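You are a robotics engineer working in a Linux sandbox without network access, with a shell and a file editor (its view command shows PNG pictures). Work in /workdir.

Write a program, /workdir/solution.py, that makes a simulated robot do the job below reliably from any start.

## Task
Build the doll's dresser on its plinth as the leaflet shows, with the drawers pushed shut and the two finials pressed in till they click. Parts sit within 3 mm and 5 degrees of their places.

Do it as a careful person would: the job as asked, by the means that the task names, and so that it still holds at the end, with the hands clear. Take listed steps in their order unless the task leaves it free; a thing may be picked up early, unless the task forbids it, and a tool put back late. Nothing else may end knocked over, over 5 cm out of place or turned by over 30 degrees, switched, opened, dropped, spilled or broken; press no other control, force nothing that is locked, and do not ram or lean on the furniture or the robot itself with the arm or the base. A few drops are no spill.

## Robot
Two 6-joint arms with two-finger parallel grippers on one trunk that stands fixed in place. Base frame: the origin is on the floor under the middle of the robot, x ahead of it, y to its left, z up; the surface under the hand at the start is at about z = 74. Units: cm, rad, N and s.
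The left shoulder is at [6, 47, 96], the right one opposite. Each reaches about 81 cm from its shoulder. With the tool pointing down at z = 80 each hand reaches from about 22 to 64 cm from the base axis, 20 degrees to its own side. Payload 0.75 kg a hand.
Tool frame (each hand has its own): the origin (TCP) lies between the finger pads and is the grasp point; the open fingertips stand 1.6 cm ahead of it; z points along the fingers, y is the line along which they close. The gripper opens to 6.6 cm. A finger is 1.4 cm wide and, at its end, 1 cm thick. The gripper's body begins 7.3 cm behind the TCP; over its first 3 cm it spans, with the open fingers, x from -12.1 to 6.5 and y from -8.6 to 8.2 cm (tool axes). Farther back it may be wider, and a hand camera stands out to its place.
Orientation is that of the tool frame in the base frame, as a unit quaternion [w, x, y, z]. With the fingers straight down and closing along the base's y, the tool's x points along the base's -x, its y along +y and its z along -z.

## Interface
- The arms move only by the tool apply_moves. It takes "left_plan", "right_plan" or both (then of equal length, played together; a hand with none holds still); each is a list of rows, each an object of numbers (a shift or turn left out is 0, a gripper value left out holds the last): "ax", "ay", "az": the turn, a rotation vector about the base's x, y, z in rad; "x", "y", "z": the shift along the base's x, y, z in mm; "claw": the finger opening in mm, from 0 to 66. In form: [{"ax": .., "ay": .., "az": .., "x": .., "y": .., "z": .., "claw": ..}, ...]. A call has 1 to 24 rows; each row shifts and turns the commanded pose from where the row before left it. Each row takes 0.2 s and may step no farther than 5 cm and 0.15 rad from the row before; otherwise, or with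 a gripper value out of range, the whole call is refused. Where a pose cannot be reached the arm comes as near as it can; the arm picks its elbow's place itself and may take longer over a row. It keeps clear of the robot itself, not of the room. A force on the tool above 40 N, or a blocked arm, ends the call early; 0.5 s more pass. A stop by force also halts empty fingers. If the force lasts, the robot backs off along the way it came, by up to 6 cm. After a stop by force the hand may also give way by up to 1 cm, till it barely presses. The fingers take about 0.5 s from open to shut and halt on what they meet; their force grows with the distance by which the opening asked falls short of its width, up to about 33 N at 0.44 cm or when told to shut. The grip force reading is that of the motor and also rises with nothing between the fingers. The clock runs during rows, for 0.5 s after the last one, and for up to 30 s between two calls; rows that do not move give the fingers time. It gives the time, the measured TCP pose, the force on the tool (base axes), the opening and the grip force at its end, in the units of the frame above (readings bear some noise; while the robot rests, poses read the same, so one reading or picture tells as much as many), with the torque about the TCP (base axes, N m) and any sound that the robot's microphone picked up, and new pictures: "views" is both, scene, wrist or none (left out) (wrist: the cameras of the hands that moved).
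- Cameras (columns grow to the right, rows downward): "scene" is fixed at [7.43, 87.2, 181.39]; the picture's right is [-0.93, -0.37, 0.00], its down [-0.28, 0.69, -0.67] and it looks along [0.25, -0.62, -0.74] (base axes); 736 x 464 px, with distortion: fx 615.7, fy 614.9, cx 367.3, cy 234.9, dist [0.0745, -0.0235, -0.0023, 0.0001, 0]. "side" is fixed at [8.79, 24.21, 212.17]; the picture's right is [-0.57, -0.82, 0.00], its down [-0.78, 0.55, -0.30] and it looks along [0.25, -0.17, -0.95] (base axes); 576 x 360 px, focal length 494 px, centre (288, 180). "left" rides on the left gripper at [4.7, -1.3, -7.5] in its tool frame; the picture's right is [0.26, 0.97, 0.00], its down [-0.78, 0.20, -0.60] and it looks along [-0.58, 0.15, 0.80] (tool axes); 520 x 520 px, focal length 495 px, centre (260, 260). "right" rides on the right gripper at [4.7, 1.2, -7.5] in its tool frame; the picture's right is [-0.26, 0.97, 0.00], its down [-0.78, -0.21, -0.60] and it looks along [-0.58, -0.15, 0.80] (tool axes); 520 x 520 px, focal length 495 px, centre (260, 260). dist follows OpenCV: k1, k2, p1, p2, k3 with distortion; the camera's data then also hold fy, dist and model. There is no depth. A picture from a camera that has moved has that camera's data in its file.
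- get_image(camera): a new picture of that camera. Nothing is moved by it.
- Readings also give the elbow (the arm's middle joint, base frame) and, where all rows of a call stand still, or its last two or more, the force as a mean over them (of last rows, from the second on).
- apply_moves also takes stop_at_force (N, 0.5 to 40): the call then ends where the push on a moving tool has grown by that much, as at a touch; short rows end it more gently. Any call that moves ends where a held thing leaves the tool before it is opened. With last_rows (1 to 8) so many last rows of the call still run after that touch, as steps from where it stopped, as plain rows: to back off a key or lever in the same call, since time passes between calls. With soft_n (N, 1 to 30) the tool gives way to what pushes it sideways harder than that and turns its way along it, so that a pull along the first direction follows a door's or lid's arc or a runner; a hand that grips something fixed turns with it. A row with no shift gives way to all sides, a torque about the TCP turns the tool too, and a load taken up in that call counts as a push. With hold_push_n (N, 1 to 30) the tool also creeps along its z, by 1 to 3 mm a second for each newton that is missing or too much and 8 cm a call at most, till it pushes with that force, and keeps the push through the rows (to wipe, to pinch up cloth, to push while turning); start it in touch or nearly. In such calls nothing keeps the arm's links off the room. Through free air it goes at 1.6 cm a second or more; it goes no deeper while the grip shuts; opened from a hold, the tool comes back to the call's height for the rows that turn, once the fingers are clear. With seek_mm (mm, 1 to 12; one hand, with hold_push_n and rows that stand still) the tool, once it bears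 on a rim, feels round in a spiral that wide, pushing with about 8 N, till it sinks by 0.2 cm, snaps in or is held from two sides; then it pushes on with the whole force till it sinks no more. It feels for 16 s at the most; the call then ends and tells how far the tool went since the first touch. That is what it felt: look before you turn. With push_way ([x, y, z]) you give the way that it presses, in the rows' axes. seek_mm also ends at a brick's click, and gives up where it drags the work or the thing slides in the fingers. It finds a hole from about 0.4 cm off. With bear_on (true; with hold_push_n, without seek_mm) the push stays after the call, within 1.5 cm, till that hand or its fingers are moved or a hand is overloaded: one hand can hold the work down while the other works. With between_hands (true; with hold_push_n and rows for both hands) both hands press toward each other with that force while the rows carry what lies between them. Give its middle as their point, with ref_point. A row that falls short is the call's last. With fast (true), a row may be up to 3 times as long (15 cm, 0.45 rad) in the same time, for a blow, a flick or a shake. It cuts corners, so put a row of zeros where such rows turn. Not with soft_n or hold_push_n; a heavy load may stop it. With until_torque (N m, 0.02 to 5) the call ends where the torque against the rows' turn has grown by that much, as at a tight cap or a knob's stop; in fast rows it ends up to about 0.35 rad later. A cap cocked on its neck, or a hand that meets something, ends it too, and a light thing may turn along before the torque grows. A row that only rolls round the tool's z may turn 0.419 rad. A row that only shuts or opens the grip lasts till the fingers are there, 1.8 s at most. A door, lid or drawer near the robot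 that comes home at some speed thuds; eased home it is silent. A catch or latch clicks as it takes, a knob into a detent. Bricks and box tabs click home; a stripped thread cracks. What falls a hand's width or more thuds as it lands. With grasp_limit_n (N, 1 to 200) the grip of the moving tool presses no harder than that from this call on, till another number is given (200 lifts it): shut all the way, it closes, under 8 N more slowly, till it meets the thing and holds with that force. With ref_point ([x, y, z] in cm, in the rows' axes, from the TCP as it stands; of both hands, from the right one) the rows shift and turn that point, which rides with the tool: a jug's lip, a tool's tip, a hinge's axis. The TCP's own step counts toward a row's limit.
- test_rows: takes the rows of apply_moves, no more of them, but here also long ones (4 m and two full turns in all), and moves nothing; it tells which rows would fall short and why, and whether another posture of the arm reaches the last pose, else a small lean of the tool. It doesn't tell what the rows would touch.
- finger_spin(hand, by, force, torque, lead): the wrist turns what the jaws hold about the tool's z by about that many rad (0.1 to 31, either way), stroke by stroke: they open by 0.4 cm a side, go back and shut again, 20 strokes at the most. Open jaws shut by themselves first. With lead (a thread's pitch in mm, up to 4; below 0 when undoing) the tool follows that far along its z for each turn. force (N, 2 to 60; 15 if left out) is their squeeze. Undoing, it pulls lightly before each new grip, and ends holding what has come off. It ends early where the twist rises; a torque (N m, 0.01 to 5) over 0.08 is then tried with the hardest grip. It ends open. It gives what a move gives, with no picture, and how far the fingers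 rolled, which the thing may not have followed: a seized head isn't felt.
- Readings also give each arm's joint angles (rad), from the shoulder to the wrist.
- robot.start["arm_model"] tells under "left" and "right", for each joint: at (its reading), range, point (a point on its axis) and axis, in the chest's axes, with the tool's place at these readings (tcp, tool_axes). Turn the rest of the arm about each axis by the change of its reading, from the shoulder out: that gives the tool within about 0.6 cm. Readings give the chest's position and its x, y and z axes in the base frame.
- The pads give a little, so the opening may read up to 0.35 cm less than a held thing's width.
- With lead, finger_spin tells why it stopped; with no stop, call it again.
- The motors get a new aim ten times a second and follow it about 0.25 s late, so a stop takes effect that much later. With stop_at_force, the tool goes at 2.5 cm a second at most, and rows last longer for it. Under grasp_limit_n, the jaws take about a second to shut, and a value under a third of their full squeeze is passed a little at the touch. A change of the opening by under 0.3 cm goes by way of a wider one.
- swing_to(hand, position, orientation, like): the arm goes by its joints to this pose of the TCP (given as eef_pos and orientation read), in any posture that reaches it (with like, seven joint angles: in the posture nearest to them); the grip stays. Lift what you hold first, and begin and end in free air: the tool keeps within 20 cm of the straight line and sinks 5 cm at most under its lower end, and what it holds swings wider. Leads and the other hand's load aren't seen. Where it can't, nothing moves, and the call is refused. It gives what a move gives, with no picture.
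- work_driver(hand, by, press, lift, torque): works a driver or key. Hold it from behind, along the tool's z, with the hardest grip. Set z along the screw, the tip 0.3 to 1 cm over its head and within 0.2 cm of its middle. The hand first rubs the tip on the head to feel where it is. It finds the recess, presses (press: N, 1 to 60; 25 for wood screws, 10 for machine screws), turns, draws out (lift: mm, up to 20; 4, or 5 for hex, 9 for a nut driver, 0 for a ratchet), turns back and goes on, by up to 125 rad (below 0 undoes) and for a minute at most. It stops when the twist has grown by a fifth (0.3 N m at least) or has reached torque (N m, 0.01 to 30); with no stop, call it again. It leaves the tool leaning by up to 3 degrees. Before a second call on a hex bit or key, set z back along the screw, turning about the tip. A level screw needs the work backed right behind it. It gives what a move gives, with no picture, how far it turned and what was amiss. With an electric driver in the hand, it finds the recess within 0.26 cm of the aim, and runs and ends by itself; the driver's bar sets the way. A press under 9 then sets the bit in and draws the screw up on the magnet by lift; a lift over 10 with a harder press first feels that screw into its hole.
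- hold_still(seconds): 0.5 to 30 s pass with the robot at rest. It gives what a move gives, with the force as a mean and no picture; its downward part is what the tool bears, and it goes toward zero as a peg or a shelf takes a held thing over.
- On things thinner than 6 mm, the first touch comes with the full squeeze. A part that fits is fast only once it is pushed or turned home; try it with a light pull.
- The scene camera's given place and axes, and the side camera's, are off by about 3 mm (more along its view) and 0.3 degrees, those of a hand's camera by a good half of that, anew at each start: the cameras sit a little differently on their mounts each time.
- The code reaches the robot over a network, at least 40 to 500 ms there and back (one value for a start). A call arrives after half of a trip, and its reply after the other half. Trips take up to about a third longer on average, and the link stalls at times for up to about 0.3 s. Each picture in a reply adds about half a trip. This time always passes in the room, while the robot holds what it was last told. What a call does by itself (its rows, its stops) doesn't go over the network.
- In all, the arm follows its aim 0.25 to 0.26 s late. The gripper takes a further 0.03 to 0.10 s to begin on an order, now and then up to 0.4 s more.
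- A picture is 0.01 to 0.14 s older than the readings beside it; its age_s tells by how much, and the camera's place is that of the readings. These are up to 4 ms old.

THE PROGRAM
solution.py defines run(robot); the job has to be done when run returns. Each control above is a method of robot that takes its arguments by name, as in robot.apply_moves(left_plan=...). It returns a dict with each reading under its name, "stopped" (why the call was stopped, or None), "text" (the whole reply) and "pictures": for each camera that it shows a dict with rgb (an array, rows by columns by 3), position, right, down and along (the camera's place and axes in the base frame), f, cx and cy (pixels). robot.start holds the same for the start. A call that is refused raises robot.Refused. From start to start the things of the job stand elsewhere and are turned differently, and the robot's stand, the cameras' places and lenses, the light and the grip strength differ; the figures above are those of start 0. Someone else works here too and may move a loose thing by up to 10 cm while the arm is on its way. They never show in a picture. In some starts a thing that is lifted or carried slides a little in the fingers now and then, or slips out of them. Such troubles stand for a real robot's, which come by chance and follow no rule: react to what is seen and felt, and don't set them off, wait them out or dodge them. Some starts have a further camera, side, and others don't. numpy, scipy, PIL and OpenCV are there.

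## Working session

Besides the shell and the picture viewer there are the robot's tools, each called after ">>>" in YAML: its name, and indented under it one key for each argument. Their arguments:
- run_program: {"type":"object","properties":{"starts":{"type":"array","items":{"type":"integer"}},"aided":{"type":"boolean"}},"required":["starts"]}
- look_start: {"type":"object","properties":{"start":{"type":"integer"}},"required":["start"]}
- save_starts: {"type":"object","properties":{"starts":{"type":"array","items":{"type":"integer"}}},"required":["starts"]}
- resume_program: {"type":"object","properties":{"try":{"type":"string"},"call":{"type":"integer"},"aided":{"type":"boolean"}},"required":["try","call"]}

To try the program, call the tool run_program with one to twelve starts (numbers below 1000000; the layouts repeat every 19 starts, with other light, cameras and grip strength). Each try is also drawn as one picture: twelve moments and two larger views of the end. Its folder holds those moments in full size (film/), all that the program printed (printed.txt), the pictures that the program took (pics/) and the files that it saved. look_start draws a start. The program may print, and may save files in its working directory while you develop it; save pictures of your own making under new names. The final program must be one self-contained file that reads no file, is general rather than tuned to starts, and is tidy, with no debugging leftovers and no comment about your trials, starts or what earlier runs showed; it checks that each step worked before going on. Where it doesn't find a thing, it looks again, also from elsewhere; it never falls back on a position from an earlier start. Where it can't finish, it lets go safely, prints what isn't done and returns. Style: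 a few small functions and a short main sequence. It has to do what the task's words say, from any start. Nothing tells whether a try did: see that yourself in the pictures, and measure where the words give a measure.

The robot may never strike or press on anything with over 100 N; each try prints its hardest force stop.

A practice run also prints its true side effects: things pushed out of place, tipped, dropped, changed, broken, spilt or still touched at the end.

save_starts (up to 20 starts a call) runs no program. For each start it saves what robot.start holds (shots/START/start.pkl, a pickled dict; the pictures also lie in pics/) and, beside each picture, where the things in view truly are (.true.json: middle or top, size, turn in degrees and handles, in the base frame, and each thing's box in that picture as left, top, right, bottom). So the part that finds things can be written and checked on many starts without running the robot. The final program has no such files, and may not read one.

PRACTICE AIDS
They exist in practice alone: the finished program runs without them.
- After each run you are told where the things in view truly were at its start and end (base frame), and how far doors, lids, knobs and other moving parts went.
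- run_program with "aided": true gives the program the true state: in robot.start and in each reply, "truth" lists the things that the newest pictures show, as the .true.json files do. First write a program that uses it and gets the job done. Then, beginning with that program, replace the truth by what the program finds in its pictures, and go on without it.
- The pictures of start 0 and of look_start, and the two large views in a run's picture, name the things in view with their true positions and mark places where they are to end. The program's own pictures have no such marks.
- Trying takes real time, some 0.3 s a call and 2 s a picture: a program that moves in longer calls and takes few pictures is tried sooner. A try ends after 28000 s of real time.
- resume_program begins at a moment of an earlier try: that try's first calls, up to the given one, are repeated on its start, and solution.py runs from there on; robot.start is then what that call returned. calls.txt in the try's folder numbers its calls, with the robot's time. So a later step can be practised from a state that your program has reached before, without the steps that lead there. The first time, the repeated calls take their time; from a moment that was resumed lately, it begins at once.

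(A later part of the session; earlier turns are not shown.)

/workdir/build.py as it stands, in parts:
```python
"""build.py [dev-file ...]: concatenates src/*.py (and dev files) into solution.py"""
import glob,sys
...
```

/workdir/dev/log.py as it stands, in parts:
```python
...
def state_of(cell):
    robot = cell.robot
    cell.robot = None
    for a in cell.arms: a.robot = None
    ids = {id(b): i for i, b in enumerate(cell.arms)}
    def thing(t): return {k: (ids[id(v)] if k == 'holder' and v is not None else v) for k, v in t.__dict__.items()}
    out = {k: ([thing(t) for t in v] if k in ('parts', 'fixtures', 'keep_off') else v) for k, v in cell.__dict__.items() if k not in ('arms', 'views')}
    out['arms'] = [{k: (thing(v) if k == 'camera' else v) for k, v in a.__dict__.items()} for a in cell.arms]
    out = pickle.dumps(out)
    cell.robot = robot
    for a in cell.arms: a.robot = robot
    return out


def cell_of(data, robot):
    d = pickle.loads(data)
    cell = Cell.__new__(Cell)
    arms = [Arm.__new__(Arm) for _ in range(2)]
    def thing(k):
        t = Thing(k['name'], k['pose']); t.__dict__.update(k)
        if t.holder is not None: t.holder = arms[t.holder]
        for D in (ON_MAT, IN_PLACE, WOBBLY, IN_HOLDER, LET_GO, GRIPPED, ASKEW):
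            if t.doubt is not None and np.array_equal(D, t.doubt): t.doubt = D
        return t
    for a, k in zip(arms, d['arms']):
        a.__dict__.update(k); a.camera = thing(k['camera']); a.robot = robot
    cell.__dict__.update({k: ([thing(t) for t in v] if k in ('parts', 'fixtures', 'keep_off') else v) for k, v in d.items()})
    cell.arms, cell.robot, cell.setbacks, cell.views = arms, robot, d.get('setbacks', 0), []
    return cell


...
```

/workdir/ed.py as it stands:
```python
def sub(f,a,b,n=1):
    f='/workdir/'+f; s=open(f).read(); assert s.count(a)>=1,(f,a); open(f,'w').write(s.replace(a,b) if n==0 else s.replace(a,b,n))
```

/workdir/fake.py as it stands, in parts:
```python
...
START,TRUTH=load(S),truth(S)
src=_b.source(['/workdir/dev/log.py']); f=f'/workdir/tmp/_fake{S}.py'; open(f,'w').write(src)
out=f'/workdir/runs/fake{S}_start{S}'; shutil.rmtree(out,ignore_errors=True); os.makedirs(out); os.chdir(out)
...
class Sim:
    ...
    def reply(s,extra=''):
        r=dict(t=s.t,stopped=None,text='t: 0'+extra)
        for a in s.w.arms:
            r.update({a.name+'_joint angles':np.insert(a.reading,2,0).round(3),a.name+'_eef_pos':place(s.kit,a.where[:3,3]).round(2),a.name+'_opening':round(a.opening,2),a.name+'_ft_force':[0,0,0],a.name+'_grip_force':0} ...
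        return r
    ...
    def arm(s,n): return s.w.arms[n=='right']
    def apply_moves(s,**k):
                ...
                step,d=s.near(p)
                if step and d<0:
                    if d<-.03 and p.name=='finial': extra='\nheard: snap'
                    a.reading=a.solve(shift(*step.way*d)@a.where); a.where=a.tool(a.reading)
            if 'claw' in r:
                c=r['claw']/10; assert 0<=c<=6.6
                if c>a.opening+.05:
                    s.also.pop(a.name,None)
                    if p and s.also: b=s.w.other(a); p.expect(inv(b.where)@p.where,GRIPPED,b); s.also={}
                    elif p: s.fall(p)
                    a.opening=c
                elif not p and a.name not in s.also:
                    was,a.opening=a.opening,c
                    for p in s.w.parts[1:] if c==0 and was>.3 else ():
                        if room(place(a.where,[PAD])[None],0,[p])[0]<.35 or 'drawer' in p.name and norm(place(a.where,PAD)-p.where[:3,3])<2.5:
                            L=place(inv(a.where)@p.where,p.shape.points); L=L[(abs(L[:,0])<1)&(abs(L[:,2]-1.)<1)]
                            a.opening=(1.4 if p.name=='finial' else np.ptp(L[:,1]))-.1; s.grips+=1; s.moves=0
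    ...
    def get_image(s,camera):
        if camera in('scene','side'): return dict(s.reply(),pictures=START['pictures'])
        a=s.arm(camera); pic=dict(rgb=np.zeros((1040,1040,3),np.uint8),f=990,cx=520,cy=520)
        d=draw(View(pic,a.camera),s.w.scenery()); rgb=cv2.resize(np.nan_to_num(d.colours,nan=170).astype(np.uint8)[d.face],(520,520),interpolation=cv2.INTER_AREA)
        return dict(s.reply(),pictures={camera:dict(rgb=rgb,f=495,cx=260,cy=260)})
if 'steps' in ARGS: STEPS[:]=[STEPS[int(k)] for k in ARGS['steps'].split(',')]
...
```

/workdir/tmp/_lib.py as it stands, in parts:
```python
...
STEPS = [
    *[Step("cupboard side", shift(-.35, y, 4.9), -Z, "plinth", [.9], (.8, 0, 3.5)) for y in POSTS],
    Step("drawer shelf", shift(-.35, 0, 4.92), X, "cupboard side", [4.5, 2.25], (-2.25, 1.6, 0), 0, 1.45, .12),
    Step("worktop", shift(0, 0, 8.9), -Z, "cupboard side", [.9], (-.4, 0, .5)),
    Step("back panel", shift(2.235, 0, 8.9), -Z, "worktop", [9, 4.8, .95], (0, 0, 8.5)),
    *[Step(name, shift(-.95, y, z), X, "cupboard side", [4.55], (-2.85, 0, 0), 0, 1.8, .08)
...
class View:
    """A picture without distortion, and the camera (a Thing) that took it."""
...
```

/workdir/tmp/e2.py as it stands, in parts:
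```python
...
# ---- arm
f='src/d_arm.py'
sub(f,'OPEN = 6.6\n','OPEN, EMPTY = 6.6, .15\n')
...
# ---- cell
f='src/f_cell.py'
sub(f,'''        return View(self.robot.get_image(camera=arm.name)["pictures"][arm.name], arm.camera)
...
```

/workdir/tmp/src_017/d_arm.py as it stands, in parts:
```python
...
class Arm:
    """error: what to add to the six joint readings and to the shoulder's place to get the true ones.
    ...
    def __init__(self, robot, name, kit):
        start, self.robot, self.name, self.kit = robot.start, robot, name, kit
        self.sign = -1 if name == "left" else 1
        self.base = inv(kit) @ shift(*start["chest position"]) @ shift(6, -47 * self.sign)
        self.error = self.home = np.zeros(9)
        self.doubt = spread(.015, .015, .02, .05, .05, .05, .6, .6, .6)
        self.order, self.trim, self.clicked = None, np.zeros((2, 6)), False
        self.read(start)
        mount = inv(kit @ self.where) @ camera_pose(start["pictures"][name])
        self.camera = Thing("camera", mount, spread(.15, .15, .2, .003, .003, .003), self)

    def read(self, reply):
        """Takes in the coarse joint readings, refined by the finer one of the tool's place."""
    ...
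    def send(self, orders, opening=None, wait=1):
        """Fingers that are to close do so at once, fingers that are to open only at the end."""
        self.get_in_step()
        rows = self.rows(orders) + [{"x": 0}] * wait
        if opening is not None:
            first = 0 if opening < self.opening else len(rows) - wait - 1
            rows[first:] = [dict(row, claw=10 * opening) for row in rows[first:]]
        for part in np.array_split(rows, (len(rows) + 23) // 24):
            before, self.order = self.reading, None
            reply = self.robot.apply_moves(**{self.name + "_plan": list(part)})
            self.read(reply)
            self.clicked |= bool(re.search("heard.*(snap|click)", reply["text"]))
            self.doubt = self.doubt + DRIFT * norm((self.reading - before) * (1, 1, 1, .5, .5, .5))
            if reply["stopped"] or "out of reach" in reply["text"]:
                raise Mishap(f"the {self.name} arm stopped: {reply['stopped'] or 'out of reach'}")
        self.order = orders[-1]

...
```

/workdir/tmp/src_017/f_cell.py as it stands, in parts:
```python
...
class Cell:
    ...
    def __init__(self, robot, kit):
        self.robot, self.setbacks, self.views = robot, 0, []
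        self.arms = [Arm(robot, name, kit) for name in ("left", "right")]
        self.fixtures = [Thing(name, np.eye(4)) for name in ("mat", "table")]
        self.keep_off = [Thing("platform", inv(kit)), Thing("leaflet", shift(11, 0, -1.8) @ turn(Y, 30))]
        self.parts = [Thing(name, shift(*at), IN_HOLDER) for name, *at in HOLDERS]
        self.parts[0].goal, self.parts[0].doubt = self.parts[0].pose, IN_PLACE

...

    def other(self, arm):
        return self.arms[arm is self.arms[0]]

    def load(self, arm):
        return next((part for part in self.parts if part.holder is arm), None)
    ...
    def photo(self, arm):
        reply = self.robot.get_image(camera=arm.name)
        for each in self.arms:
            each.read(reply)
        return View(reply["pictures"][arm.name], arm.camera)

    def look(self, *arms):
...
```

>>> run_program:
  starts: [38,39,40,41,42,43,44,45,56,47,53,55]
  aided: true

```text
start 38: the program ran to its end; ended at 7 s after 4 calls; force stops 0; side effects: none; picture: runs/017_start38/film.png
truly, at the start (base frame, cm): cupboard side middle [37.7, 20.0, 81.1], turned -90.0 degrees; cupboard side middle [37.7, 24.7, 81.1], turned -90.0 degrees; cupboard side middle [37.7, 29.4, 81.1], turned -90.0 degrees; drawer shelf middle [50.5, -10.7, 77.6], turned -90.0 degrees; dresser worktop middle [59.2, -10.7, 77.8], turned -90.0 degrees; back panel middle [60.8, 33.0, 85.0], turned -90.0 degrees; red doll drawer middle [44.5, 11.7, 78.0], turned -108.0 degrees; red doll drawer middle [46.3, 29.0, 78.0], turned -63.0 degrees; blue doll drawer middle [45.5, -23.3, 78.0], turned -90.0 degrees; blue doll drawer middle [36.5, -23.3, 78.0], turned -90.0 degrees; rack side middle [37.4, 34.5, 81.6], turned -90.0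 degrees; rack side middle [37.4, 39.0, 81.6], turned -90.0 degrees; plate shelf middle [36.5, -10.7, 77.6], turned -90.0 degrees; plate shelf middle [54.9, 29.0, 77.6], turned -90.0 degrees; cornice middle [43.0, -10.7, 77.8], turned -90.0 degrees; finial middle [54.5, -23.3, 78.3], turned -90.0 degrees
truly, at the end (base frame, cm): cupboard side middle [37.7, 20.0, 81.1], turned -90.0 degrees; cupboard side middle [37.7, 24.7, 81.1], turned -90.0 degrees; cupboard side middle [37.7, 29.4, 81.1], turned -90.0 degrees; drawer shelf middle [50.5, -10.7, 77.6], turned -90.0 degrees; dresser worktop middle [59.2, -10.7, 77.8], turned -90.0 degrees; back panel middle [60.8, 33.0, 85.0], turned -90.0 degrees; red doll drawer middle [44.5, 11.7, 78.0], turned -108.0 degrees; red doll drawer middle [46.3, 29.0, 78.0], turned -63.0 degrees; blue doll drawer middle [45.5, -23.3, 78.0], turned -90.0 degrees; blue doll drawer middle [36.5, -23.3, 78.0], turned -90.0 degrees; rack side middle [37.4, 34.5, 81.6], turned -90.0 degrees; rack side middle [37.4, 39.0, 81.6], turned -90.0 degrees; plate shelf middle [36.5, -10.7, 77.6], turned -90.0 degrees; plate shelf middle [54.9, 29.0, 77.6], turned -90.0 degrees; cornice middle [43.0, -10.7, 77.8], turned -90.0 degrees; finial middle [54.5, -23.3, 78.3], turned -90.0 degrees
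[4 6s] real 10 cpu 1 step 0 |  ~~~~~~~~~^^^^^^^
  File "solution.py", line 2045, in look
    _look(cell, *arms)
    ~~~~~^^^^^^^^^^^^^
  File "solution.py", line 930, in look
    self.study([self.photo(arm) for arm in arms])
                ~~~~~~~~~~^^^^^
  File "solution.py", line 925, in photo
    each.read(reply)
    ~~~~~~~~~^^^^^^^
  File "solution.py", line 397, in read
    coarse = np.delete(reply[self.name + "_joint angles"], 2)
                       ~~~~~^^^^^^^^^^^^^^^^^^^^^^^^^^^^^
KeyError: 'left_joint angles'

start 39: the program ran to its end; ended at 6 s after 4 calls; force stops 0; side effects: none; picture: runs/017_start39/film.png
truly, at the start (base frame, cm): cupboard side middle [32.7, 20.0, 81.1], turned -90.0 degrees; cupboard side middle [32.7, 24.7, 81.1], turned -90.0 degrees; cupboard side middle [32.7, 29.4, 81.1], turned -90.0 degrees; drawer shelf middle [45.5, -10.7, 77.6], turned -90.0 degrees; dresser worktop middle [54.2, -10.7, 77.8], turned -90.0 degrees; back panel middle [55.8, 33.0, 85.0], turned -90.0 degrees; red doll drawer middle [38.9, 13.7, 78.0], turned 41.0 degrees; red doll drawer middle [43.4, 28.6, 78.0], turned 104.0 degrees; blue doll drawer middle [38.4, 2.2, 78.0], turned 56.0 degrees; blue doll drawer middle [31.5, -23.3, 78.0], turned -90.0 degrees; rack side middle [32.4, 34.5, 81.6], turned -90.0 degrees; rack side middle [32.4, 39.0, 81.6], turned -90.0 degrees; plate shelf middle [31.5, -10.7, 77.6], turned -90.0 degrees; plate shelf middle [49.9, 29.0, 77.6], turned -90.0 degrees; cornice middle [38.0, -10.7, 77.8], turned -90.0 degrees; finial middle [49.5, -23.3, 78.3], turned -90.0 degrees
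truly, at the end (base frame, cm): cupboard side middle [32.7, 20.0, 81.1], turned -90.0 degrees; cupboard side middle [32.7, 24.7, 81.1], turned -90.0 degrees; cupboard side middle [32.7, 29.4, 81.1], turned -90.0 degrees; drawer shelf middle [45.5, -10.7, 77.6], turned -90.0 degrees; dresser worktop middle [54.2, -10.7, 77.8], turned -90.0 degrees; back panel middle [55.8, 33.0, 85.0], turned -90.0 degrees; red doll drawer middle [38.9, 13.7, 78.0], turned 41.0 degrees; red doll drawer middle [43.4, 28.6, 78.0], turned 104.0 degrees; blue doll drawer middle [38.4, 2.2, 78.0], turned 56.0 degrees; blue doll drawer middle [31.5, -23.3, 78.0], turned -90.0 degrees; rack side middle [32.4, 34.5, 81.6], turned -90.0 degrees; rack side middle [32.4, 39.0, 81.6], turned -90.0 degrees; plate shelf middle [31.5, -10.7, 77.6], turned -90.0 degrees; plate shelf middle [49.9, 29.0, 77.6], turned -90.0 degrees; cornice middle [38.0, -10.7, 77.8], turned -90.0 degrees; finial middle [49.5, -23.3, 78.3], turned -90.0 degrees
[4 5s] real 6 cpu 1 step 0 |  ~~~~~~~~~^^^^^^^
  File "solution.py", line 2045, in look
    _look(cell, *arms)
    ~~~~~^^^^^^^^^^^^^
  File "solution.py", line 930, in look
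    self.study([self.photo(arm) for arm in arms])
                ~~~~~~~~~~^^^^^
  File "solution.py", line 925, in photo
    each.read(reply)
    ~~~~~~~~~^^^^^^^
  File "solution.py", line 397, in read
    coarse = np.delete(reply[self.name + "_joint angles"], 2)
                       ~~~~~^^^^^^^^^^^^^^^^^^^^^^^^^^^^^
KeyError: 'left_joint angles'

start 40: the program ran to its end; ended at 6 s after 4 calls; force stops 0; side effects: none; picture: runs/017_start40/film.png
truly, at the start (base frame, cm): cupboard side middle [32.7, 15.0, 81.1], turned -90.0 degrees; cupboard side middle [32.7, 19.7, 81.1], turned -90.0 degrees; cupboard side middle [32.7, 24.4, 81.1], turned -90.0 degrees; drawer shelf middle [45.5, -15.7, 77.6], turned -90.0 degrees; dresser worktop middle [54.2, -15.7, 77.8], turned -90.0 degrees; back panel middle [55.8, 28.0, 85.0], turned -90.0 degrees; red doll drawer middle [37.1, 7.7, 78.0], turned 8.0 degrees; red doll drawer middle [39.8, 31.4, 78.0], turned 120.0 degrees; blue doll drawer middle [43.9, -27.6, 78.0], turned -105.0 degrees; blue doll drawer middle [30.6, -27.6, 78.0], turned 75.0 degrees; rack side middle [32.4, 29.5, 81.6], turned -90.0 degrees; rack side middle [32.4, 34.0, 81.6], turned -90.0 degrees; plate shelf middle [31.5, -15.7, 77.6], turned -90.0 degrees; plate shelf middle [49.9, 24.0, 77.6], turned -90.0 degrees; cornice middle [38.0, -15.7, 77.8], turned -90.0 degrees; finial middle [49.5, -28.3, 78.3], turned -90.0 degrees
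truly, at the end (base frame, cm): cupboard side middle [32.7, 15.0, 81.1], turned -90.0 degrees; cupboard side middle [32.7, 19.7, 81.1], turned -90.0 degrees; cupboard side middle [32.7, 24.4, 81.1], turned -90.0 degrees; drawer shelf middle [45.5, -15.7, 77.6], turned -90.0 degrees; dresser worktop middle [54.2, -15.7, 77.8], turned -90.0 degrees; back panel middle [55.8, 28.0, 85.0], turned -90.0 degrees; red doll drawer middle [37.1, 7.7, 78.0], turned 8.0 degrees; red doll drawer middle [39.8, 31.4, 78.0], turned 120.0 degrees; blue doll drawer middle [43.9, -27.6, 78.0], turned -105.0 degrees; blue doll drawer middle [30.6, -27.6, 78.0], turned 75.0 degrees; rack side middle [32.4, 29.5, 81.6], turned -90.0 degrees; rack side middle [32.4, 34.0, 81.6], turned -90.0 degrees; plate shelf middle [31.5, -15.7, 77.6], turned -90.0 degrees; plate shelf middle [49.9, 24.0, 77.6], turned -90.0 degrees; cornice middle [38.0, -15.7, 77.8], turned -90.0 degrees; finial middle [49.5, -28.3, 78.3], turned -90.0 degrees
[4 5s] real 9 cpu 1 step 0 |  ~~~~~~~~~^^^^^^^
  File "solution.py", line 2045, in look
    _look(cell, *arms)
    ~~~~~^^^^^^^^^^^^^
  File "solution.py", line 930, in look
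    self.study([self.photo(arm) for arm in arms])
                ~~~~~~~~~~^^^^^
  File "solution.py", line 925, in photo
    each.read(reply)
    ~~~~~~~~~^^^^^^^
  File "solution.py", line 397, in read
    coarse = np.delete(reply[self.name + "_joint angles"], 2)
                       ~~~~~^^^^^^^^^^^^^^^^^^^^^^^^^^^^^
KeyError: 'left_joint angles'

start 41: the program ran to its end; ended at 7 s after 4 calls; force stops 0; side effects: none; picture: runs/017_start41/film.png
truly, at the start (base frame, cm): cupboard side middle [37.7, 25.0, 81.1], turned -90.0 degrees; cupboard side middle [37.7, 29.7, 81.1], turned -90.0 degrees; cupboard side middle [37.7, 34.4, 81.1], turned -90.0 degrees; drawer shelf middle [50.5, -5.7, 77.6], turned -90.0 degrees; dresser worktop middle [59.2, -5.7, 77.8], turned -90.0 degrees; back panel middle [60.8, 38.0, 85.0], turned -90.0 degrees; red doll drawer middle [38.2, 8.0, 78.0], turned -173.0 degrees; red doll drawer middle [47.5, 41.3, 78.0], turned -117.0 degrees; blue doll drawer middle [45.5, -18.3, 78.0], turned -90.0 degrees; blue doll drawer middle [36.5, -18.3, 78.0], turned -90.0 degrees; rack side middle [37.4, 39.5, 81.6], turned -90.0 degrees; rack side middle [37.4, 44.0, 81.6], turned -90.0 degrees; plate shelf middle [36.5, -5.7, 77.6], turned -90.0 degrees; plate shelf middle [54.9, 34.0, 77.6], turned -90.0 degrees; cornice middle [43.0, -5.7, 77.8], turned -90.0 degrees; finial middle [54.5, -18.3, 78.3], turned -90.0 degrees
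truly, at the end (base frame, cm): cupboard side middle [37.7, 25.0, 81.1], turned -90.0 degrees; cupboard side middle [37.7, 29.7, 81.1], turned -90.0 degrees; cupboard side middle [37.7, 34.4, 81.1], turned -90.0 degrees; drawer shelf middle [50.5, -5.7, 77.6], turned -90.0 degrees; dresser worktop middle [59.2, -5.7, 77.8], turned -90.0 degrees; back panel middle [60.8, 38.0, 85.0], turned -90.0 degrees; red doll drawer middle [38.2, 8.0, 78.0], turned -173.0 degrees; red doll drawer middle [47.5, 41.3, 78.0], turned -117.0 degrees; blue doll drawer middle [45.5, -18.3, 78.0], turned -90.0 degrees; blue doll drawer middle [36.5, -18.3, 78.0], turned -90.0 degrees; rack side middle [37.4, 39.5, 81.6], turned -90.0 degrees; rack side middle [37.4, 44.0, 81.6], turned -90.0 degrees; plate shelf middle [36.5, -5.7, 77.6], turned -90.0 degrees; plate shelf middle [54.9, 34.0, 77.6], turned -90.0 degrees; cornice middle [43.0, -5.7, 77.8], turned -90.0 degrees; finial middle [54.5, -18.3, 78.3], turned -90.0 degrees
[4 6s] real 11 cpu 1 step 0 |  ~~~~~~~~~^^^^^^^
  File "solution.py", line 2045, in look
    _look(cell, *arms)
    ~~~~~^^^^^^^^^^^^^
  File "solution.py", line 930, in look
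    self.study([self.photo(arm) for arm in arms])
                ~~~~~~~~~~^^^^^
  File "solution.py", line 925, in photo
    each.read(reply)
    ~~~~~~~~~^^^^^^^
  File "solution.py", line 397, in read
    coarse = np.delete(reply[self.name + "_joint angles"], 2)
                       ~~~~~^^^^^^^^^^^^^^^^^^^^^^^^^^^^^
KeyError: 'left_joint angles'

start 42: the program ran to its end; ended at 6 s after 4 calls; force stops 0; side effects: none; picture: runs/017_start42/film.png
truly, at the start (base frame, cm): cupboard side middle [32.7, 30.0, 81.1], turned -90.0 degrees; cupboard side middle [32.7, 34.7, 81.1], turned -90.0 degrees; cupboard side middle [32.7, 39.4, 81.1], turned -90.0 degrees; drawer shelf middle [45.5, -0.7, 77.6], turned -90.0 degrees; dresser worktop middle [54.2, -0.7, 77.8], turned -90.0 degrees; back panel middle [55.8, 43.0, 85.0], turned -90.0 degrees; red doll drawer middle [32.1, 20.6, 78.0], turned 40.0 degrees; red doll drawer middle [39.6, 35.6, 78.0], turned 0.0 degrees; blue doll drawer middle [40.5, -13.3, 78.0], turned -90.0 degrees; blue doll drawer middle [31.5, -13.3, 78.0], turned -90.0 degrees; rack side middle [32.4, 44.5, 81.6], turned -90.0 degrees; rack side middle [32.4, 49.0, 81.6], turned -90.0 degrees; plate shelf middle [31.5, -0.7, 77.6], turned -90.0 degrees; plate shelf middle [49.9, 39.0, 77.6], turned -90.0 degrees; cornice middle [38.0, -0.7, 77.8], turned -90.0 degrees; finial middle [49.5, -13.3, 78.3], turned -90.0 degrees
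truly, at the end (base frame, cm): cupboard side middle [32.7, 30.0, 81.1], turned -90.0 degrees; cupboard side middle [32.7, 34.7, 81.1], turned -90.0 degrees; cupboard side middle [32.7, 39.4, 81.1], turned -90.0 degrees; drawer shelf middle [45.5, -0.7, 77.6], turned -90.0 degrees; dresser worktop middle [54.2, -0.7, 77.8], turned -90.0 degrees; back panel middle [55.8, 43.0, 85.0], turned -90.0 degrees; red doll drawer middle [32.1, 20.6, 78.0], turned 40.0 degrees; red doll drawer middle [39.6, 35.6, 78.0], turned 0.0 degrees; blue doll drawer middle [40.5, -13.3, 78.0], turned -90.0 degrees; blue doll drawer middle [31.5, -13.3, 78.0], turned -90.0 degrees; rack side middle [32.4, 44.5, 81.6], turned -90.0 degrees; rack side middle [32.4, 49.0, 81.6], turned -90.0 degrees; plate shelf middle [31.5, -0.7, 77.6], turned -90.0 degrees; plate shelf middle [49.9, 39.0, 77.6], turned -90.0 degrees; cornice middle [38.0, -0.7, 77.8], turned -90.0 degrees; finial middle [49.5, -13.3, 78.3], turned -90.0 degrees
[4 6s] real 14 cpu 1 step 0 |  ~~~~~~~~~^^^^^^^
  File "solution.py", line 2045, in look
    _look(cell, *arms)
    ~~~~~^^^^^^^^^^^^^
  File "solution.py", line 930, in look
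    self.study([self.photo(arm) for arm in arms])
                ~~~~~~~~~~^^^^^
  File "solution.py", line 925, in photo
    each.read(reply)
    ~~~~~~~~~^^^^^^^
  File "solution.py", line 397, in read
    coarse = np.delete(reply[self.name + "_joint angles"], 2)
                       ~~~~~^^^^^^^^^^^^^^^^^^^^^^^^^^^^^
KeyError: 'left_joint angles'

start 43: the program ran to its end; ended at 6 s after 4 calls; force stops 0; side effects: none; picture: runs/017_start43/film.png
truly, at the start (base frame, cm): cupboard side middle [32.7, 15.0, 81.1], turned -90.0 degrees; cupboard side middle [32.7, 19.7, 81.1], turned -90.0 degrees; cupboard side middle [32.7, 24.4, 81.1], turned -90.0 degrees; drawer shelf middle [45.5, -15.7, 77.6], turned -90.0 degrees; dresser worktop middle [54.2, -15.7, 77.8], turned -90.0 degrees; back panel middle [55.8, 28.0, 85.0], turned -90.0 degrees; red doll drawer middle [43.2, 30.8, 78.0], turned -70.0 degrees; red doll drawer middle [40.3, 6.3, 78.0], turned -103.0 degrees; blue doll drawer middle [39.4, -2.2, 78.0], turned 120.0 degrees; blue doll drawer middle [30.7, -4.4, 78.0], turned -3.0 degrees; rack side middle [32.4, 29.5, 81.6], turned -90.0 degrees; rack side middle [32.4, 34.0, 81.6], turned -90.0 degrees; plate shelf middle [31.5, -15.7, 77.6], turned -90.0 degrees; plate shelf middle [49.9, 24.0, 77.6], turned -90.0 degrees; cornice middle [38.0, -15.7, 77.8], turned -90.0 degrees; finial middle [49.5, -28.3, 78.3], turned -90.0 degrees
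truly, at the end (base frame, cm): cupboard side middle [32.7, 15.0, 81.1], turned -90.0 degrees; cupboard side middle [32.7, 19.7, 81.1], turned -90.0 degrees; cupboard side middle [32.7, 24.4, 81.1], turned -90.0 degrees; drawer shelf middle [45.5, -15.7, 77.6], turned -90.0 degrees; dresser worktop middle [54.2, -15.7, 77.8], turned -90.0 degrees; back panel middle [55.8, 28.0, 85.0], turned -90.0 degrees; red doll drawer middle [43.2, 30.8, 78.0], turned -70.0 degrees; red doll drawer middle [40.3, 6.3, 78.0], turned -103.0 degrees; blue doll drawer middle [39.4, -2.2, 78.0], turned 120.0 degrees; blue doll drawer middle [30.7, -4.4, 78.0], turned -3.0 degrees; rack side middle [32.4, 29.5, 81.6], turned -90.0 degrees; rack side middle [32.4, 34.0, 81.6], turned -90.0 degrees; plate shelf middle [31.5, -15.7, 77.6], turned -90.0 degrees; plate shelf middle [49.9, 24.0, 77.6], turned -90.0 degrees; cornice middle [38.0, -15.7, 77.8], turned -90.0 degrees; finial middle [49.5, -28.3, 78.3], turned -90.0 degrees
[4 5s] real 8 cpu 1 step 0 |  ~~~~~~~~~^^^^^^^
  File "solution.py", line 2045, in look
    _look(cell, *arms)
    ~~~~~^^^^^^^^^^^^^
  File "solution.py", line 930, in look
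    self.study([self.photo(arm) for arm in arms])
                ~~~~~~~~~~^^^^^
  File "solution.py", line 925, in photo
    each.read(reply)
    ~~~~~~~~~^^^^^^^
  File "solution.py", line 397, in read
    coarse = np.delete(reply[self.name + "_joint angles"], 2)
                       ~~~~~^^^^^^^^^^^^^^^^^^^^^^^^^^^^^
KeyError: 'left_joint angles'

start 44: the program ran to its end; ended at 5 s after 4 calls; force stops 0; side effects: none; picture: runs/017_start44/film.png
truly, at the start (base frame, cm): cupboard side middle [42.7, 30.0, 81.1], turned -90.0 degrees; cupboard side middle [42.7, 34.7, 81.1], turned -90.0 degrees; cupboard side middle [42.7, 39.4, 81.1], turned -90.0 degrees; drawer shelf middle [55.5, -0.7, 77.6], turned -90.0 degrees; dresser worktop middle [64.2, -0.7, 77.8], turned -90.0 degrees; back panel middle [65.8, 43.0, 85.0], turned -90.0 degrees; red doll drawer middle [47.7, 14.1, 78.0], turned -105.0 degrees; red doll drawer middle [49.7, 45.7, 78.0], turned -112.0 degrees; blue doll drawer middle [50.5, -13.3, 78.0], turned -90.0 degrees; blue doll drawer middle [41.5, -13.3, 78.0], turned -90.0 degrees; rack side middle [42.4, 44.5, 81.6], turned -90.0 degrees; rack side middle [42.4, 49.0, 81.6], turned -90.0 degrees; plate shelf middle [41.5, -0.7, 77.6], turned -90.0 degrees; plate shelf middle [59.9, 39.0, 77.6], turned -90.0 degrees; cornice middle [48.0, -0.7, 77.8], turned -90.0 degrees; finial middle [59.5, -13.3, 78.3], turned -90.0 degrees
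truly, at the end (base frame, cm): cupboard side middle [42.7, 30.0, 81.1], turned -90.0 degrees; cupboard side middle [42.7, 34.7, 81.1], turned -90.0 degrees; cupboard side middle [42.7, 39.4, 81.1], turned -90.0 degrees; drawer shelf middle [55.5, -0.7, 77.6], turned -90.0 degrees; dresser worktop middle [64.2, -0.7, 77.8], turned -90.0 degrees; back panel middle [65.8, 43.0, 85.0], turned -90.0 degrees; red doll drawer middle [47.7, 14.1, 78.0], turned -105.0 degrees; red doll drawer middle [49.7, 45.7, 78.0], turned -112.0 degrees; blue doll drawer middle [50.5, -13.3, 78.0], turned -90.0 degrees; blue doll drawer middle [41.5, -13.3, 78.0], turned -90.0 degrees; rack side middle [42.4, 44.5, 81.6], turned -90.0 degrees; rack side middle [42.4, 49.0, 81.6], turned -90.0 degrees; plate shelf middle [41.5, -0.7, 77.6], turned -90.0 degrees; plate shelf middle [59.9, 39.0, 77.6], turned -90.0 degrees; cornice middle [48.0, -0.7, 77.8], turned -90.0 degrees; finial middle [59.5, -13.3, 78.3], turned -90.0 degrees
[4 4s] real 6 cpu 1 step 0 |  ~~~~~~~~~^^^^^^^
  File "solution.py", line 2045, in look
    _look(cell, *arms)
    ~~~~~^^^^^^^^^^^^^
  File "solution.py", line 930, in look
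    self.study([self.photo(arm) for arm in arms])
                ~~~~~~~~~~^^^^^
  File "solution.py", line 925, in photo
    each.read(reply)
    ~~~~~~~~~^^^^^^^
  File "solution.py", line 397, in read
    coarse = np.delete(reply[self.name + "_joint angles"], 2)
                       ~~~~~^^^^^^^^^^^^^^^^^^^^^^^^^^^^^
KeyError: 'left_joint angles'

start 45: the program ran to its end; ended at 5 s after 4 calls; force stops 0; side effects: none; picture: runs/017_start45/film.png
truly, at the start (base frame, cm): cupboard side middle [37.7, 15.0, 81.1], turned -90.0 degrees; cupboard side middle [37.7, 19.7, 81.1], turned -90.0 degrees; cupboard side middle [37.7, 24.4, 81.1], turned -90.0 degrees; drawer shelf middle [50.5, -15.7, 77.6], turned -90.0 degrees; dresser worktop middle [59.2, -15.7, 77.8], turned -90.0 degrees; back panel middle [60.8, 28.0, 85.0], turned -90.0 degrees; red doll drawer middle [48.6, 18.9, 78.0], turned 0.0 degrees; red doll drawer middle [48.9, 32.5, 78.0], turned 174.0 degrees; blue doll drawer middle [45.5, -28.3, 78.0], turned -90.0 degrees; blue doll drawer middle [45.6, 4.0, 78.0], turned -92.0 degrees; rack side middle [37.4, 29.5, 81.6], turned -90.0 degrees; rack side middle [37.4, 34.0, 81.6], turned -90.0 degrees; plate shelf middle [36.5, -15.7, 77.6], turned -90.0 degrees; plate shelf middle [54.9, 24.0, 77.6], turned -90.0 degrees; cornice middle [43.0, -15.7, 77.8], turned -90.0 degrees; finial middle [54.5, -28.3, 78.3], turned -90.0 degrees
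truly, at the end (base frame, cm): cupboard side middle [37.7, 15.0, 81.1], turned -90.0 degrees; cupboard side middle [37.7, 19.7, 81.1], turned -90.0 degrees; cupboard side middle [37.7, 24.4, 81.1], turned -90.0 degrees; drawer shelf middle [50.5, -15.7, 77.6], turned -90.0 degrees; dresser worktop middle [59.2, -15.7, 77.8], turned -90.0 degrees; back panel middle [60.8, 28.0, 85.0], turned -90.0 degrees; red doll drawer middle [48.6, 18.9, 78.0], turned 0.0 degrees; red doll drawer middle [48.9, 32.5, 78.0], turned 174.0 degrees; blue doll drawer middle [45.5, -28.3, 78.0], turned -90.0 degrees; blue doll drawer middle [45.6, 4.0, 78.0], turned -92.0 degrees; rack side middle [37.4, 29.5, 81.6], turned -90.0 degrees; rack side middle [37.4, 34.0, 81.6], turned -90.0 degrees; plate shelf middle [36.5, -15.7, 77.6], turned -90.0 degrees; plate shelf middle [54.9, 24.0, 77.6], turned -90.0 degrees; cornice middle [43.0, -15.7, 77.8], turned -90.0 degrees; finial middle [54.5, -28.3, 78.3], turned -90.0 degrees
[4 5s] real 10 cpu 1 step 0 |  ~~~~~~~~~^^^^^^^
  File "solution.py", line 2045, in look
    _look(cell, *arms)
    ~~~~~^^^^^^^^^^^^^
  File "solution.py", line 930, in look
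    self.study([self.photo(arm) for arm in arms])
                ~~~~~~~~~~^^^^^
  File "solution.py", line 925, in photo
    each.read(reply)
    ~~~~~~~~~^^^^^^^
  File "solution.py", line 397, in read
    coarse = np.delete(reply[self.name + "_joint angles"], 2)
                       ~~~~~^^^^^^^^^^^^^^^^^^^^^^^^^^^^^
KeyError: 'left_joint angles'

start 56: the program ran to its end; ended at 6 s after 4 calls; force stops 0; side effects: none; picture: runs/017_start56/film.png
truly, at the start (base frame, cm): cupboard side middle [42.7, 20.0, 81.1], turned -90.0 degrees; cupboard side middle [42.7, 24.7, 81.1], turned -90.0 degrees; cupboard side middle [42.7, 29.4, 81.1], turned -90.0 degrees; drawer shelf middle [55.5, -10.7, 77.6], turned -90.0 degrees; dresser worktop middle [64.2, -10.7, 77.8], turned -90.0 degrees; back panel middle [65.8, 33.0, 85.0], turned -90.0 degrees; red doll drawer middle [42.9, 5.7, 78.0], turned -113.0 degrees; red doll drawer middle [50.5, 32.4, 78.0], turned 6.0 degrees; blue doll drawer middle [49.2, -23.6, 78.0], turned 167.0 degrees; blue doll drawer middle [40.5, -24.0, 78.0], turned -171.0 degrees; rack side middle [42.4, 34.5, 81.6], turned -90.0 degrees; rack side middle [42.4, 39.0, 81.6], turned -90.0 degrees; plate shelf middle [41.5, -10.7, 77.6], turned -90.0 degrees; plate shelf middle [59.9, 29.0, 77.6], turned -90.0 degrees; cornice middle [48.0, -10.7, 77.8], turned -90.0 degrees; finial middle [59.5, -23.3, 78.3], turned -90.0 degrees
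truly, at the end (base frame, cm): cupboard side middle [42.7, 20.0, 81.1], turned -90.0 degrees; cupboard side middle [42.7, 24.7, 81.1], turned -90.0 degrees; cupboard side middle [42.7, 29.4, 81.1], turned -90.0 degrees; drawer shelf middle [55.5, -10.7, 77.6], turned -90.0 degrees; dresser worktop middle [64.2, -10.7, 77.8], turned -90.0 degrees; back panel middle [65.8, 33.0, 85.0], turned -90.0 degrees; red doll drawer middle [42.9, 5.7, 78.0], turned -113.0 degrees; red doll drawer middle [50.5, 32.4, 78.0], turned 6.0 degrees; blue doll drawer middle [49.2, -23.6, 78.0], turned 167.0 degrees; blue doll drawer middle [40.5, -24.0, 78.0], turned -171.0 degrees; rack side middle [42.4, 34.5, 81.6], turned -90.0 degrees; rack side middle [42.4, 39.0, 81.6], turned -90.0 degrees; plate shelf middle [41.5, -10.7, 77.6], turned -90.0 degrees; plate shelf middle [59.9, 29.0, 77.6], turned -90.0 degrees; cornice middle [48.0, -10.7, 77.8], turned -90.0 degrees; finial middle [59.5, -23.3, 78.3], turned -90.0 degrees
[4 6s] real 9 cpu 1 step 0 |  ~~~~~~~~~^^^^^^^
  File "solution.py", line 2045, in look
    _look(cell, *arms)
    ~~~~~^^^^^^^^^^^^^
  File "solution.py", line 930, in look
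    self.study([self.photo(arm) for arm in arms])
                ~~~~~~~~~~^^^^^
  File "solution.py", line 925, in photo
    each.read(reply)
    ~~~~~~~~~^^^^^^^
  File "solution.py", line 397, in read
    coarse = np.delete(reply[self.name + "_joint angles"], 2)
                       ~~~~~^^^^^^^^^^^^^^^^^^^^^^^^^^^^^
KeyError: 'left_joint angles'

start 47: the program ran to its end; ended at 5 s after 4 calls; force stops 0; side effects: none; picture: runs/017_start47/film.png
truly, at the start (base frame, cm): cupboard side middle [32.7, 15.0, 81.1], turned -90.0 degrees; cupboard side middle [32.7, 19.7, 81.1], turned -90.0 degrees; cupboard side middle [32.7, 24.4, 81.1], turned -90.0 degrees; drawer shelf middle [45.5, -15.7, 77.6], turned -90.0 degrees; dresser worktop middle [54.2, -15.7, 77.8], turned -90.0 degrees; back panel middle [55.8, 28.0, 85.0], turned -90.0 degrees; red doll drawer middle [33.1, 5.6, 78.0], turned -103.0 degrees; red doll drawer middle [39.7, 32.2, 78.0], turned 175.0 degrees; blue doll drawer middle [43.8, -27.4, 78.0], turned -94.0 degrees; blue doll drawer middle [31.5, -28.3, 78.0], turned -90.0 degrees; rack side middle [32.4, 29.5, 81.6], turned -90.0 degrees; rack side middle [32.4, 34.0, 81.6], turned -90.0 degrees; plate shelf middle [31.5, -15.7, 77.6], turned -90.0 degrees; plate shelf middle [49.9, 24.0, 77.6], turned -90.0 degrees; cornice middle [38.0, -15.7, 77.8], turned -90.0 degrees; finial middle [49.5, -28.3, 78.3], turned -90.0 degrees
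truly, at the end (base frame, cm): cupboard side middle [32.7, 15.0, 81.1], turned -90.0 degrees; cupboard side middle [32.7, 19.7, 81.1], turned -90.0 degrees; cupboard side middle [32.7, 24.4, 81.1], turned -90.0 degrees; drawer shelf middle [45.5, -15.7, 77.6], turned -90.0 degrees; dresser worktop middle [54.2, -15.7, 77.8], turned -90.0 degrees; back panel middle [55.8, 28.0, 85.0], turned -90.0 degrees; red doll drawer middle [33.1, 5.6, 78.0], turned -103.0 degrees; red doll drawer middle [39.7, 32.2, 78.0], turned 175.0 degrees; blue doll drawer middle [43.8, -27.4, 78.0], turned -94.0 degrees; blue doll drawer middle [31.5, -28.3, 78.0], turned -90.0 degrees; rack side middle [32.4, 29.5, 81.6], turned -90.0 degrees; rack side middle [32.4, 34.0, 81.6], turned -90.0 degrees; plate shelf middle [31.5, -15.7, 77.6], turned -90.0 degrees; plate shelf middle [49.9, 24.0, 77.6], turned -90.0 degrees; cornice middle [38.0, -15.7, 77.8], turned -90.0 degrees; finial middle [49.5, -28.3, 78.3], turned -90.0 degrees
[4 5s] real 8 cpu 1 step 0 |  ~~~~~~~~~^^^^^^^
  File "solution.py", line 2045, in look
    _look(cell, *arms)
    ~~~~~^^^^^^^^^^^^^
  File "solution.py", line 930, in look
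    self.study([self.photo(arm) for arm in arms])
                ~~~~~~~~~~^^^^^
  File "solution.py", line 925, in photo
    each.read(reply)
    ~~~~~~~~~^^^^^^^
  File "solution.py", line 397, in read
    coarse = np.delete(reply[self.name + "_joint angles"], 2)
                       ~~~~~^^^^^^^^^^^^^^^^^^^^^^^^^^^^^
KeyError: 'left_joint angles'

start 53: the program ran to its end; ended at 7 s after 4 calls; force stops 0; side effects: none; picture: runs/017_start53/film.png
truly, at the start (base frame, cm): cupboard side middle [37.7, 25.0, 81.1], turned -90.0 degrees; cupboard side middle [37.7, 29.7, 81.1], turned -90.0 degrees; cupboard side middle [37.7, 34.4, 81.1], turned -90.0 degrees; drawer shelf middle [50.5, -5.7, 77.6], turned -90.0 degrees; dresser worktop middle [59.2, -5.7, 77.8], turned -90.0 degrees; back panel middle [60.8, 38.0, 85.0], turned -90.0 degrees; red doll drawer middle [41.4, 8.6, 78.0], turned -114.0 degrees; red doll drawer middle [42.8, 43.6, 78.0], turned 90.0 degrees; blue doll drawer middle [45.5, -18.3, 78.0], turned -90.0 degrees; blue doll drawer middle [37.5, -18.1, 78.0], turned 25.0 degrees; rack side middle [37.4, 39.5, 81.6], turned -90.0 degrees; rack side middle [37.4, 44.0, 81.6], turned -90.0 degrees; plate shelf middle [36.5, -5.7, 77.6], turned -90.0 degrees; plate shelf middle [54.9, 34.0, 77.6], turned -90.0 degrees; cornice middle [43.0, -5.7, 77.8], turned -90.0 degrees; finial middle [54.5, -18.3, 78.3], turned -90.0 degrees
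truly, at the end (base frame, cm): cupboard side middle [37.7, 25.0, 81.1], turned -90.0 degrees; cupboard side middle [37.7, 29.7, 81.1], turned -90.0 degrees; cupboard side middle [37.7, 34.4, 81.1], turned -90.0 degrees; drawer shelf middle [50.5, -5.7, 77.6], turned -90.0 degrees; dresser worktop middle [59.2, -5.7, 77.8], turned -90.0 degrees; back panel middle [60.8, 38.0, 85.0], turned -90.0 degrees; red doll drawer middle [41.4, 8.6, 78.0], turned -114.0 degrees; red doll drawer middle [42.8, 43.6, 78.0], turned 90.0 degrees; blue doll drawer middle [45.5, -18.3, 78.0], turned -90.0 degrees; blue doll drawer middle [37.5, -18.1, 78.0], turned 25.0 degrees; rack side middle [37.4, 39.5, 81.6], turned -90.0 degrees; rack side middle [37.4, 44.0, 81.6], turned -90.0 degrees; plate shelf middle [36.5, -5.7, 77.6], turned -90.0 degrees; plate shelf middle [54.9, 34.0, 77.6], turned -90.0 degrees; cornice middle [43.0, -5.7, 77.8], turned -90.0 degrees; finial middle [54.5, -18.3, 78.3], turned -90.0 degrees
[4 6s] real 12 cpu 1 step 0 |  ~~~~~~~~~^^^^^^^
  File "solution.py", line 2045, in look
    _look(cell, *arms)
    ~~~~~^^^^^^^^^^^^^
  File "solution.py", line 930, in look
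    self.study([self.photo(arm) for arm in arms])
                ~~~~~~~~~~^^^^^
  File "solution.py", line 925, in photo
    each.read(reply)
    ~~~~~~~~~^^^^^^^
  File "solution.py", line 397, in read
    coarse = np.delete(reply[self.name + "_joint angles"], 2)
                       ~~~~~^^^^^^^^^^^^^^^^^^^^^^^^^^^^^
KeyError: 'left_joint angles'

start 55: the program ran to its end; ended at 5 s after 4 calls; force stops 0; side effects: none; picture: runs/017_start55/film.png
truly, at the start (base frame, cm): cupboard side middle [37.7, 25.0, 81.1], turned -90.0 degrees; cupboard side middle [37.7, 29.7, 81.1], turned -90.0 degrees; cupboard side middle [37.7, 34.4, 81.1], turned -90.0 degrees; drawer shelf middle [50.5, -5.7, 77.6], turned -90.0 degrees; dresser worktop middle [59.2, -5.7, 77.8], turned -90.0 degrees; back panel middle [60.8, 38.0, 85.0], turned -90.0 degrees; red doll drawer middle [45.6, 7.2, 78.0], turned 78.0 degrees; red doll drawer middle [41.0, 19.4, 78.0], turned -29.0 degrees; blue doll drawer middle [45.5, -18.3, 78.0], turned -90.0 degrees; blue doll drawer middle [36.5, -18.3, 78.0], turned -90.0 degrees; rack side middle [37.4, 39.5, 81.6], turned -90.0 degrees; rack side middle [37.4, 44.0, 81.6], turned -90.0 degrees; plate shelf middle [36.5, -5.7, 77.6], turned -90.0 degrees; plate shelf middle [54.9, 34.0, 77.6], turned -90.0 degrees; cornice middle [43.0, -5.7, 77.8], turned -90.0 degrees; finial middle [54.5, -18.3, 78.3], turned -90.0 degrees
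truly, at the end (base frame, cm): cupboard side middle [37.7, 25.0, 81.1], turned -90.0 degrees; cupboard side middle [37.7, 29.7, 81.1], turned -90.0 degrees; cupboard side middle [37.7, 34.4, 81.1], turned -90.0 degrees; drawer shelf middle [50.5, -5.7, 77.6], turned -90.0 degrees; dresser worktop middle [59.2, -5.7, 77.8], turned -90.0 degrees; back panel middle [60.8, 38.0, 85.0], turned -90.0 degrees; red doll drawer middle [45.6, 7.2, 78.0], turned 78.0 degrees; red doll drawer middle [41.0, 19.4, 78.0], turned -29.0 degrees; blue doll drawer middle [45.5, -18.3, 78.0], turned -90.0 degrees; blue doll drawer middle [36.5, -18.3, 78.0], turned -90.0 degrees; rack side middle [37.4, 39.5, 81.6], turned -90.0 degrees; rack side middle [37.4, 44.0, 81.6], turned -90.0 degrees; plate shelf middle [36.5, -5.7, 77.6], turned -90.0 degrees; plate shelf middle [54.9, 34.0, 77.6], turned -90.0 degrees; cornice middle [43.0, -5.7, 77.8], turned -90.0 degrees; finial middle [54.5, -18.3, 78.3], turned -90.0 degrees
[4 5s] real 12 cpu 1 step 0 |  ~~~~~~~~~^^^^^^^
  File "solution.py", line 2045, in look
    _look(cell, *arms)
    ~~~~~^^^^^^^^^^^^^
  File "solution.py", line 930, in look
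    self.study([self.photo(arm) for arm in arms])
                ~~~~~~~~~~^^^^^
  File "solution.py", line 925, in photo
    each.read(reply)
    ~~~~~~~~~^^^^^^^
  File "solution.py", line 397, in read
    coarse = np.delete(reply[self.name + "_joint angles"], 2)
                       ~~~~~^^^^^^^^^^^^^^^^^^^^^^^^^^^^^
KeyError: 'left_joint angles'
```

```bash
cd /workdir && grep -n -A6 "def photo" tmp/src_012/f_cell.py; ls runs/017_start38; cat runs/017_start38/calls.txt | cut -c1-200; ls runs/017_start38/pics; cat runs/017_start38/pics/*left.json | head -c 900
```

```text
120:    def photo(self, arm):
121-        return View(self.robot.get_image(camera=arm.name)["pictures"][arm.name], arm.camera)
122-
123-    def look(self, *arms):
124-        """Corrects the arms and the parts by new pictures of these arms' cameras."""
125-        self.study([self.photo(arm) for arm in arms])
126-
calls.txt
film
film.png
log.txt
moves.pkl
pics
printed.txt
solution.py
state00.pkl
1 0.2 s get_image
2 2.0 s swing_to
3 6.1 s apply_moves
4 6.4 s get_image
000_left.json
000_left.png
000_right.json
000_right.png
000_scene.json
000_scene.png
000_side.json
000_side.png
001_scene.json
001_scene.png
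005_left.json
005_left.png
{"position": [23.07, 7.2, 114.26], "right": [-0.2522, 0.9674, 0.0209], "down": [0.7824, 0.1912, 0.5927], "along": [0.5694, 0.1659, -0.8051], "f": 495.3, "cx": 260.0, "cy": 260.0, "age_s": 0.113}{"position": [31.54, 37.86, 105.44], "right": [0.5044, 0.8635, 0.0027], "down": [0.7312, -0.4288, 0.5306], "along": [0.4593, -0.2657, -0.8477], "f": 495.3, "cx": 260.0, "cy": 260.0, "age_s": 0.107}
```

```bash
cd /workdir && python3 - <<'E'
from ed import sub
sub('src/f_cell.py','''        reply = self.robot.get_image(camera=arm.name)
        for each in self.arms:
            each.read(reply)
        return View(reply["pictures"][arm.name], arm.camera)
''','''        return View(self.robot.get_image(camera=arm.name)["pictures"][arm.name], arm.camera)
''')
sub('src/f_cell.py','''        self.arms = [Arm(robot, name, kit) for name in ("left", "right")]
''','''        self.arms = left, right = [Arm(robot, name, kit) for name in ("left", "right")]
        left.other, right.other = right, left
''')
sub('src/f_cell.py','''    def other(self, arm):
        return self.arms[arm is self.arms[0]]

''','')
sub('src/d_arm.py','''            self.read(reply)
            self.clicked''','''            self.read(reply)
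            self.other.read(reply)
            self.clicked''')
sub('src/d_arm.py','self.order, self.trim, self.clicked = None, np.zeros((2, 6)), False','self.other, self.order, self.trim, self.clicked = None, None, np.zeros((2, 6)), False')
import re,glob
for f in glob.glob('src/*.py'):
    s=open(f).read(); t=re.sub(r'cell\.other\((\w+)\)',r'\1.other',s)
    if t!=s: open(f,'w').write(t)
sub('dev/log.py',"for k, v in a.__dict__.items()} for a in cell.arms]","for k, v in a.__dict__.items() if k != 'other'} for a in cell.arms]")
sub('dev/log.py',"    cell.arms, cell.robot,","    arms[0].other, arms[1].other = arms[::-1]\n    cell.arms, cell.robot,")
sub('fake.py',"b=s.w.other(a)","b=a.other")
sub('fake.py',"return dict(s.reply(),pictures={camera:","return dict(t=s.t,stopped=None,text='',pictures={camera:")
E
grep -n "other" src/*.py | grep -v "other hand\|other colours\|otherwise" | cut -c1-170; timeout 100 python3 fake.py 0 steps=0,1 ; python3 build.py dev/log.py dev/few.py; cat > dev/short.py <<'E'
STEPS[:] = STEPS[:1]
E
python3 build.py dev/log.py dev/few.py dev/short.py
```

```text
src/c_things.py:53:    def fits_better_than(self, other):
src/c_things.py:54:        shares = [thing.edges_found / (thing.edges_in_view + 4) for thing in (self, other)]
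src/c_things.py:55:        return self.merit > other.merit + self.enough_edges / 2 and shares[0] > shares[1]
src/c_things.py:57:    def overlaps(self, other):
src/c_things.py:58:        points = place(inv(other.where) @ self.where, self.shape.points)
src/c_things.py:59:        return ((points > other.shape.low - .1) & (points < other.shape.high + .1)).all(1).mean() > .3
src/d_arm.py:25:        self.other, self.order, self.trim, self.clicked = None, None, np.zeros((2, 6)), False
src/d_arm.py:138:            self.other.read(reply)
src/f_cell.py:88:        left.other, right.other = right, left
src/g_room.py:91:    load, other, opening = cell.load(arm), arm.other, min(arm.opening, OPEN if opening is None else opening)
src/g_room.py:92:    things = cell.obstacles() + [part for part in cell.parts if part.holder is other]
src/g_room.py:93:    in_the_way = arm_balls(other, other.angles, other.opening)
src/g_room.py:155:    """Takes an arm to the first of the poses in which it will work; an idle other arm makes room first."""
src/g_room.py:156:    other, postures = arm.other, arm.solve(np.array(poses))
src/g_room.py:159:    gap = ball_gaps(arm_balls(arm, postures, OPEN, cell.load(arm)), arm_balls(other, other.angles, OPEN)).min()
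src/g_room.py:160:    if not cell.load(other) and (gap < 4.5 or way_through(cell, arm, postures[0], opening) is None):
src/g_room.py:161:        travel(cell, other, RESTING)
src/h_plan.py:137:        taker, given = giver.other, np.flatnonzero(np.isfinite(so_far[giver]))
src/i_skills.py:35:    watcher, postures = arm.other, arm.solve(np.array(poses))
src/i_skills.py:54:    """Tries other poses for a part whose edges fit the last pictures poorly; tells whether it is seen then."""
src/i_skills.py:84:        other, side = arm.other, FROM_ASIDE * (1, 1.5 * arm.sign, 1)
src/i_skills.py:85:        beside = arm_balls(other, other.angles, OPEN, cell.load(other))
[59 114s] real 15 cpu 16 step 1 | The dresser is built.
2154 lines
2157 lines
```

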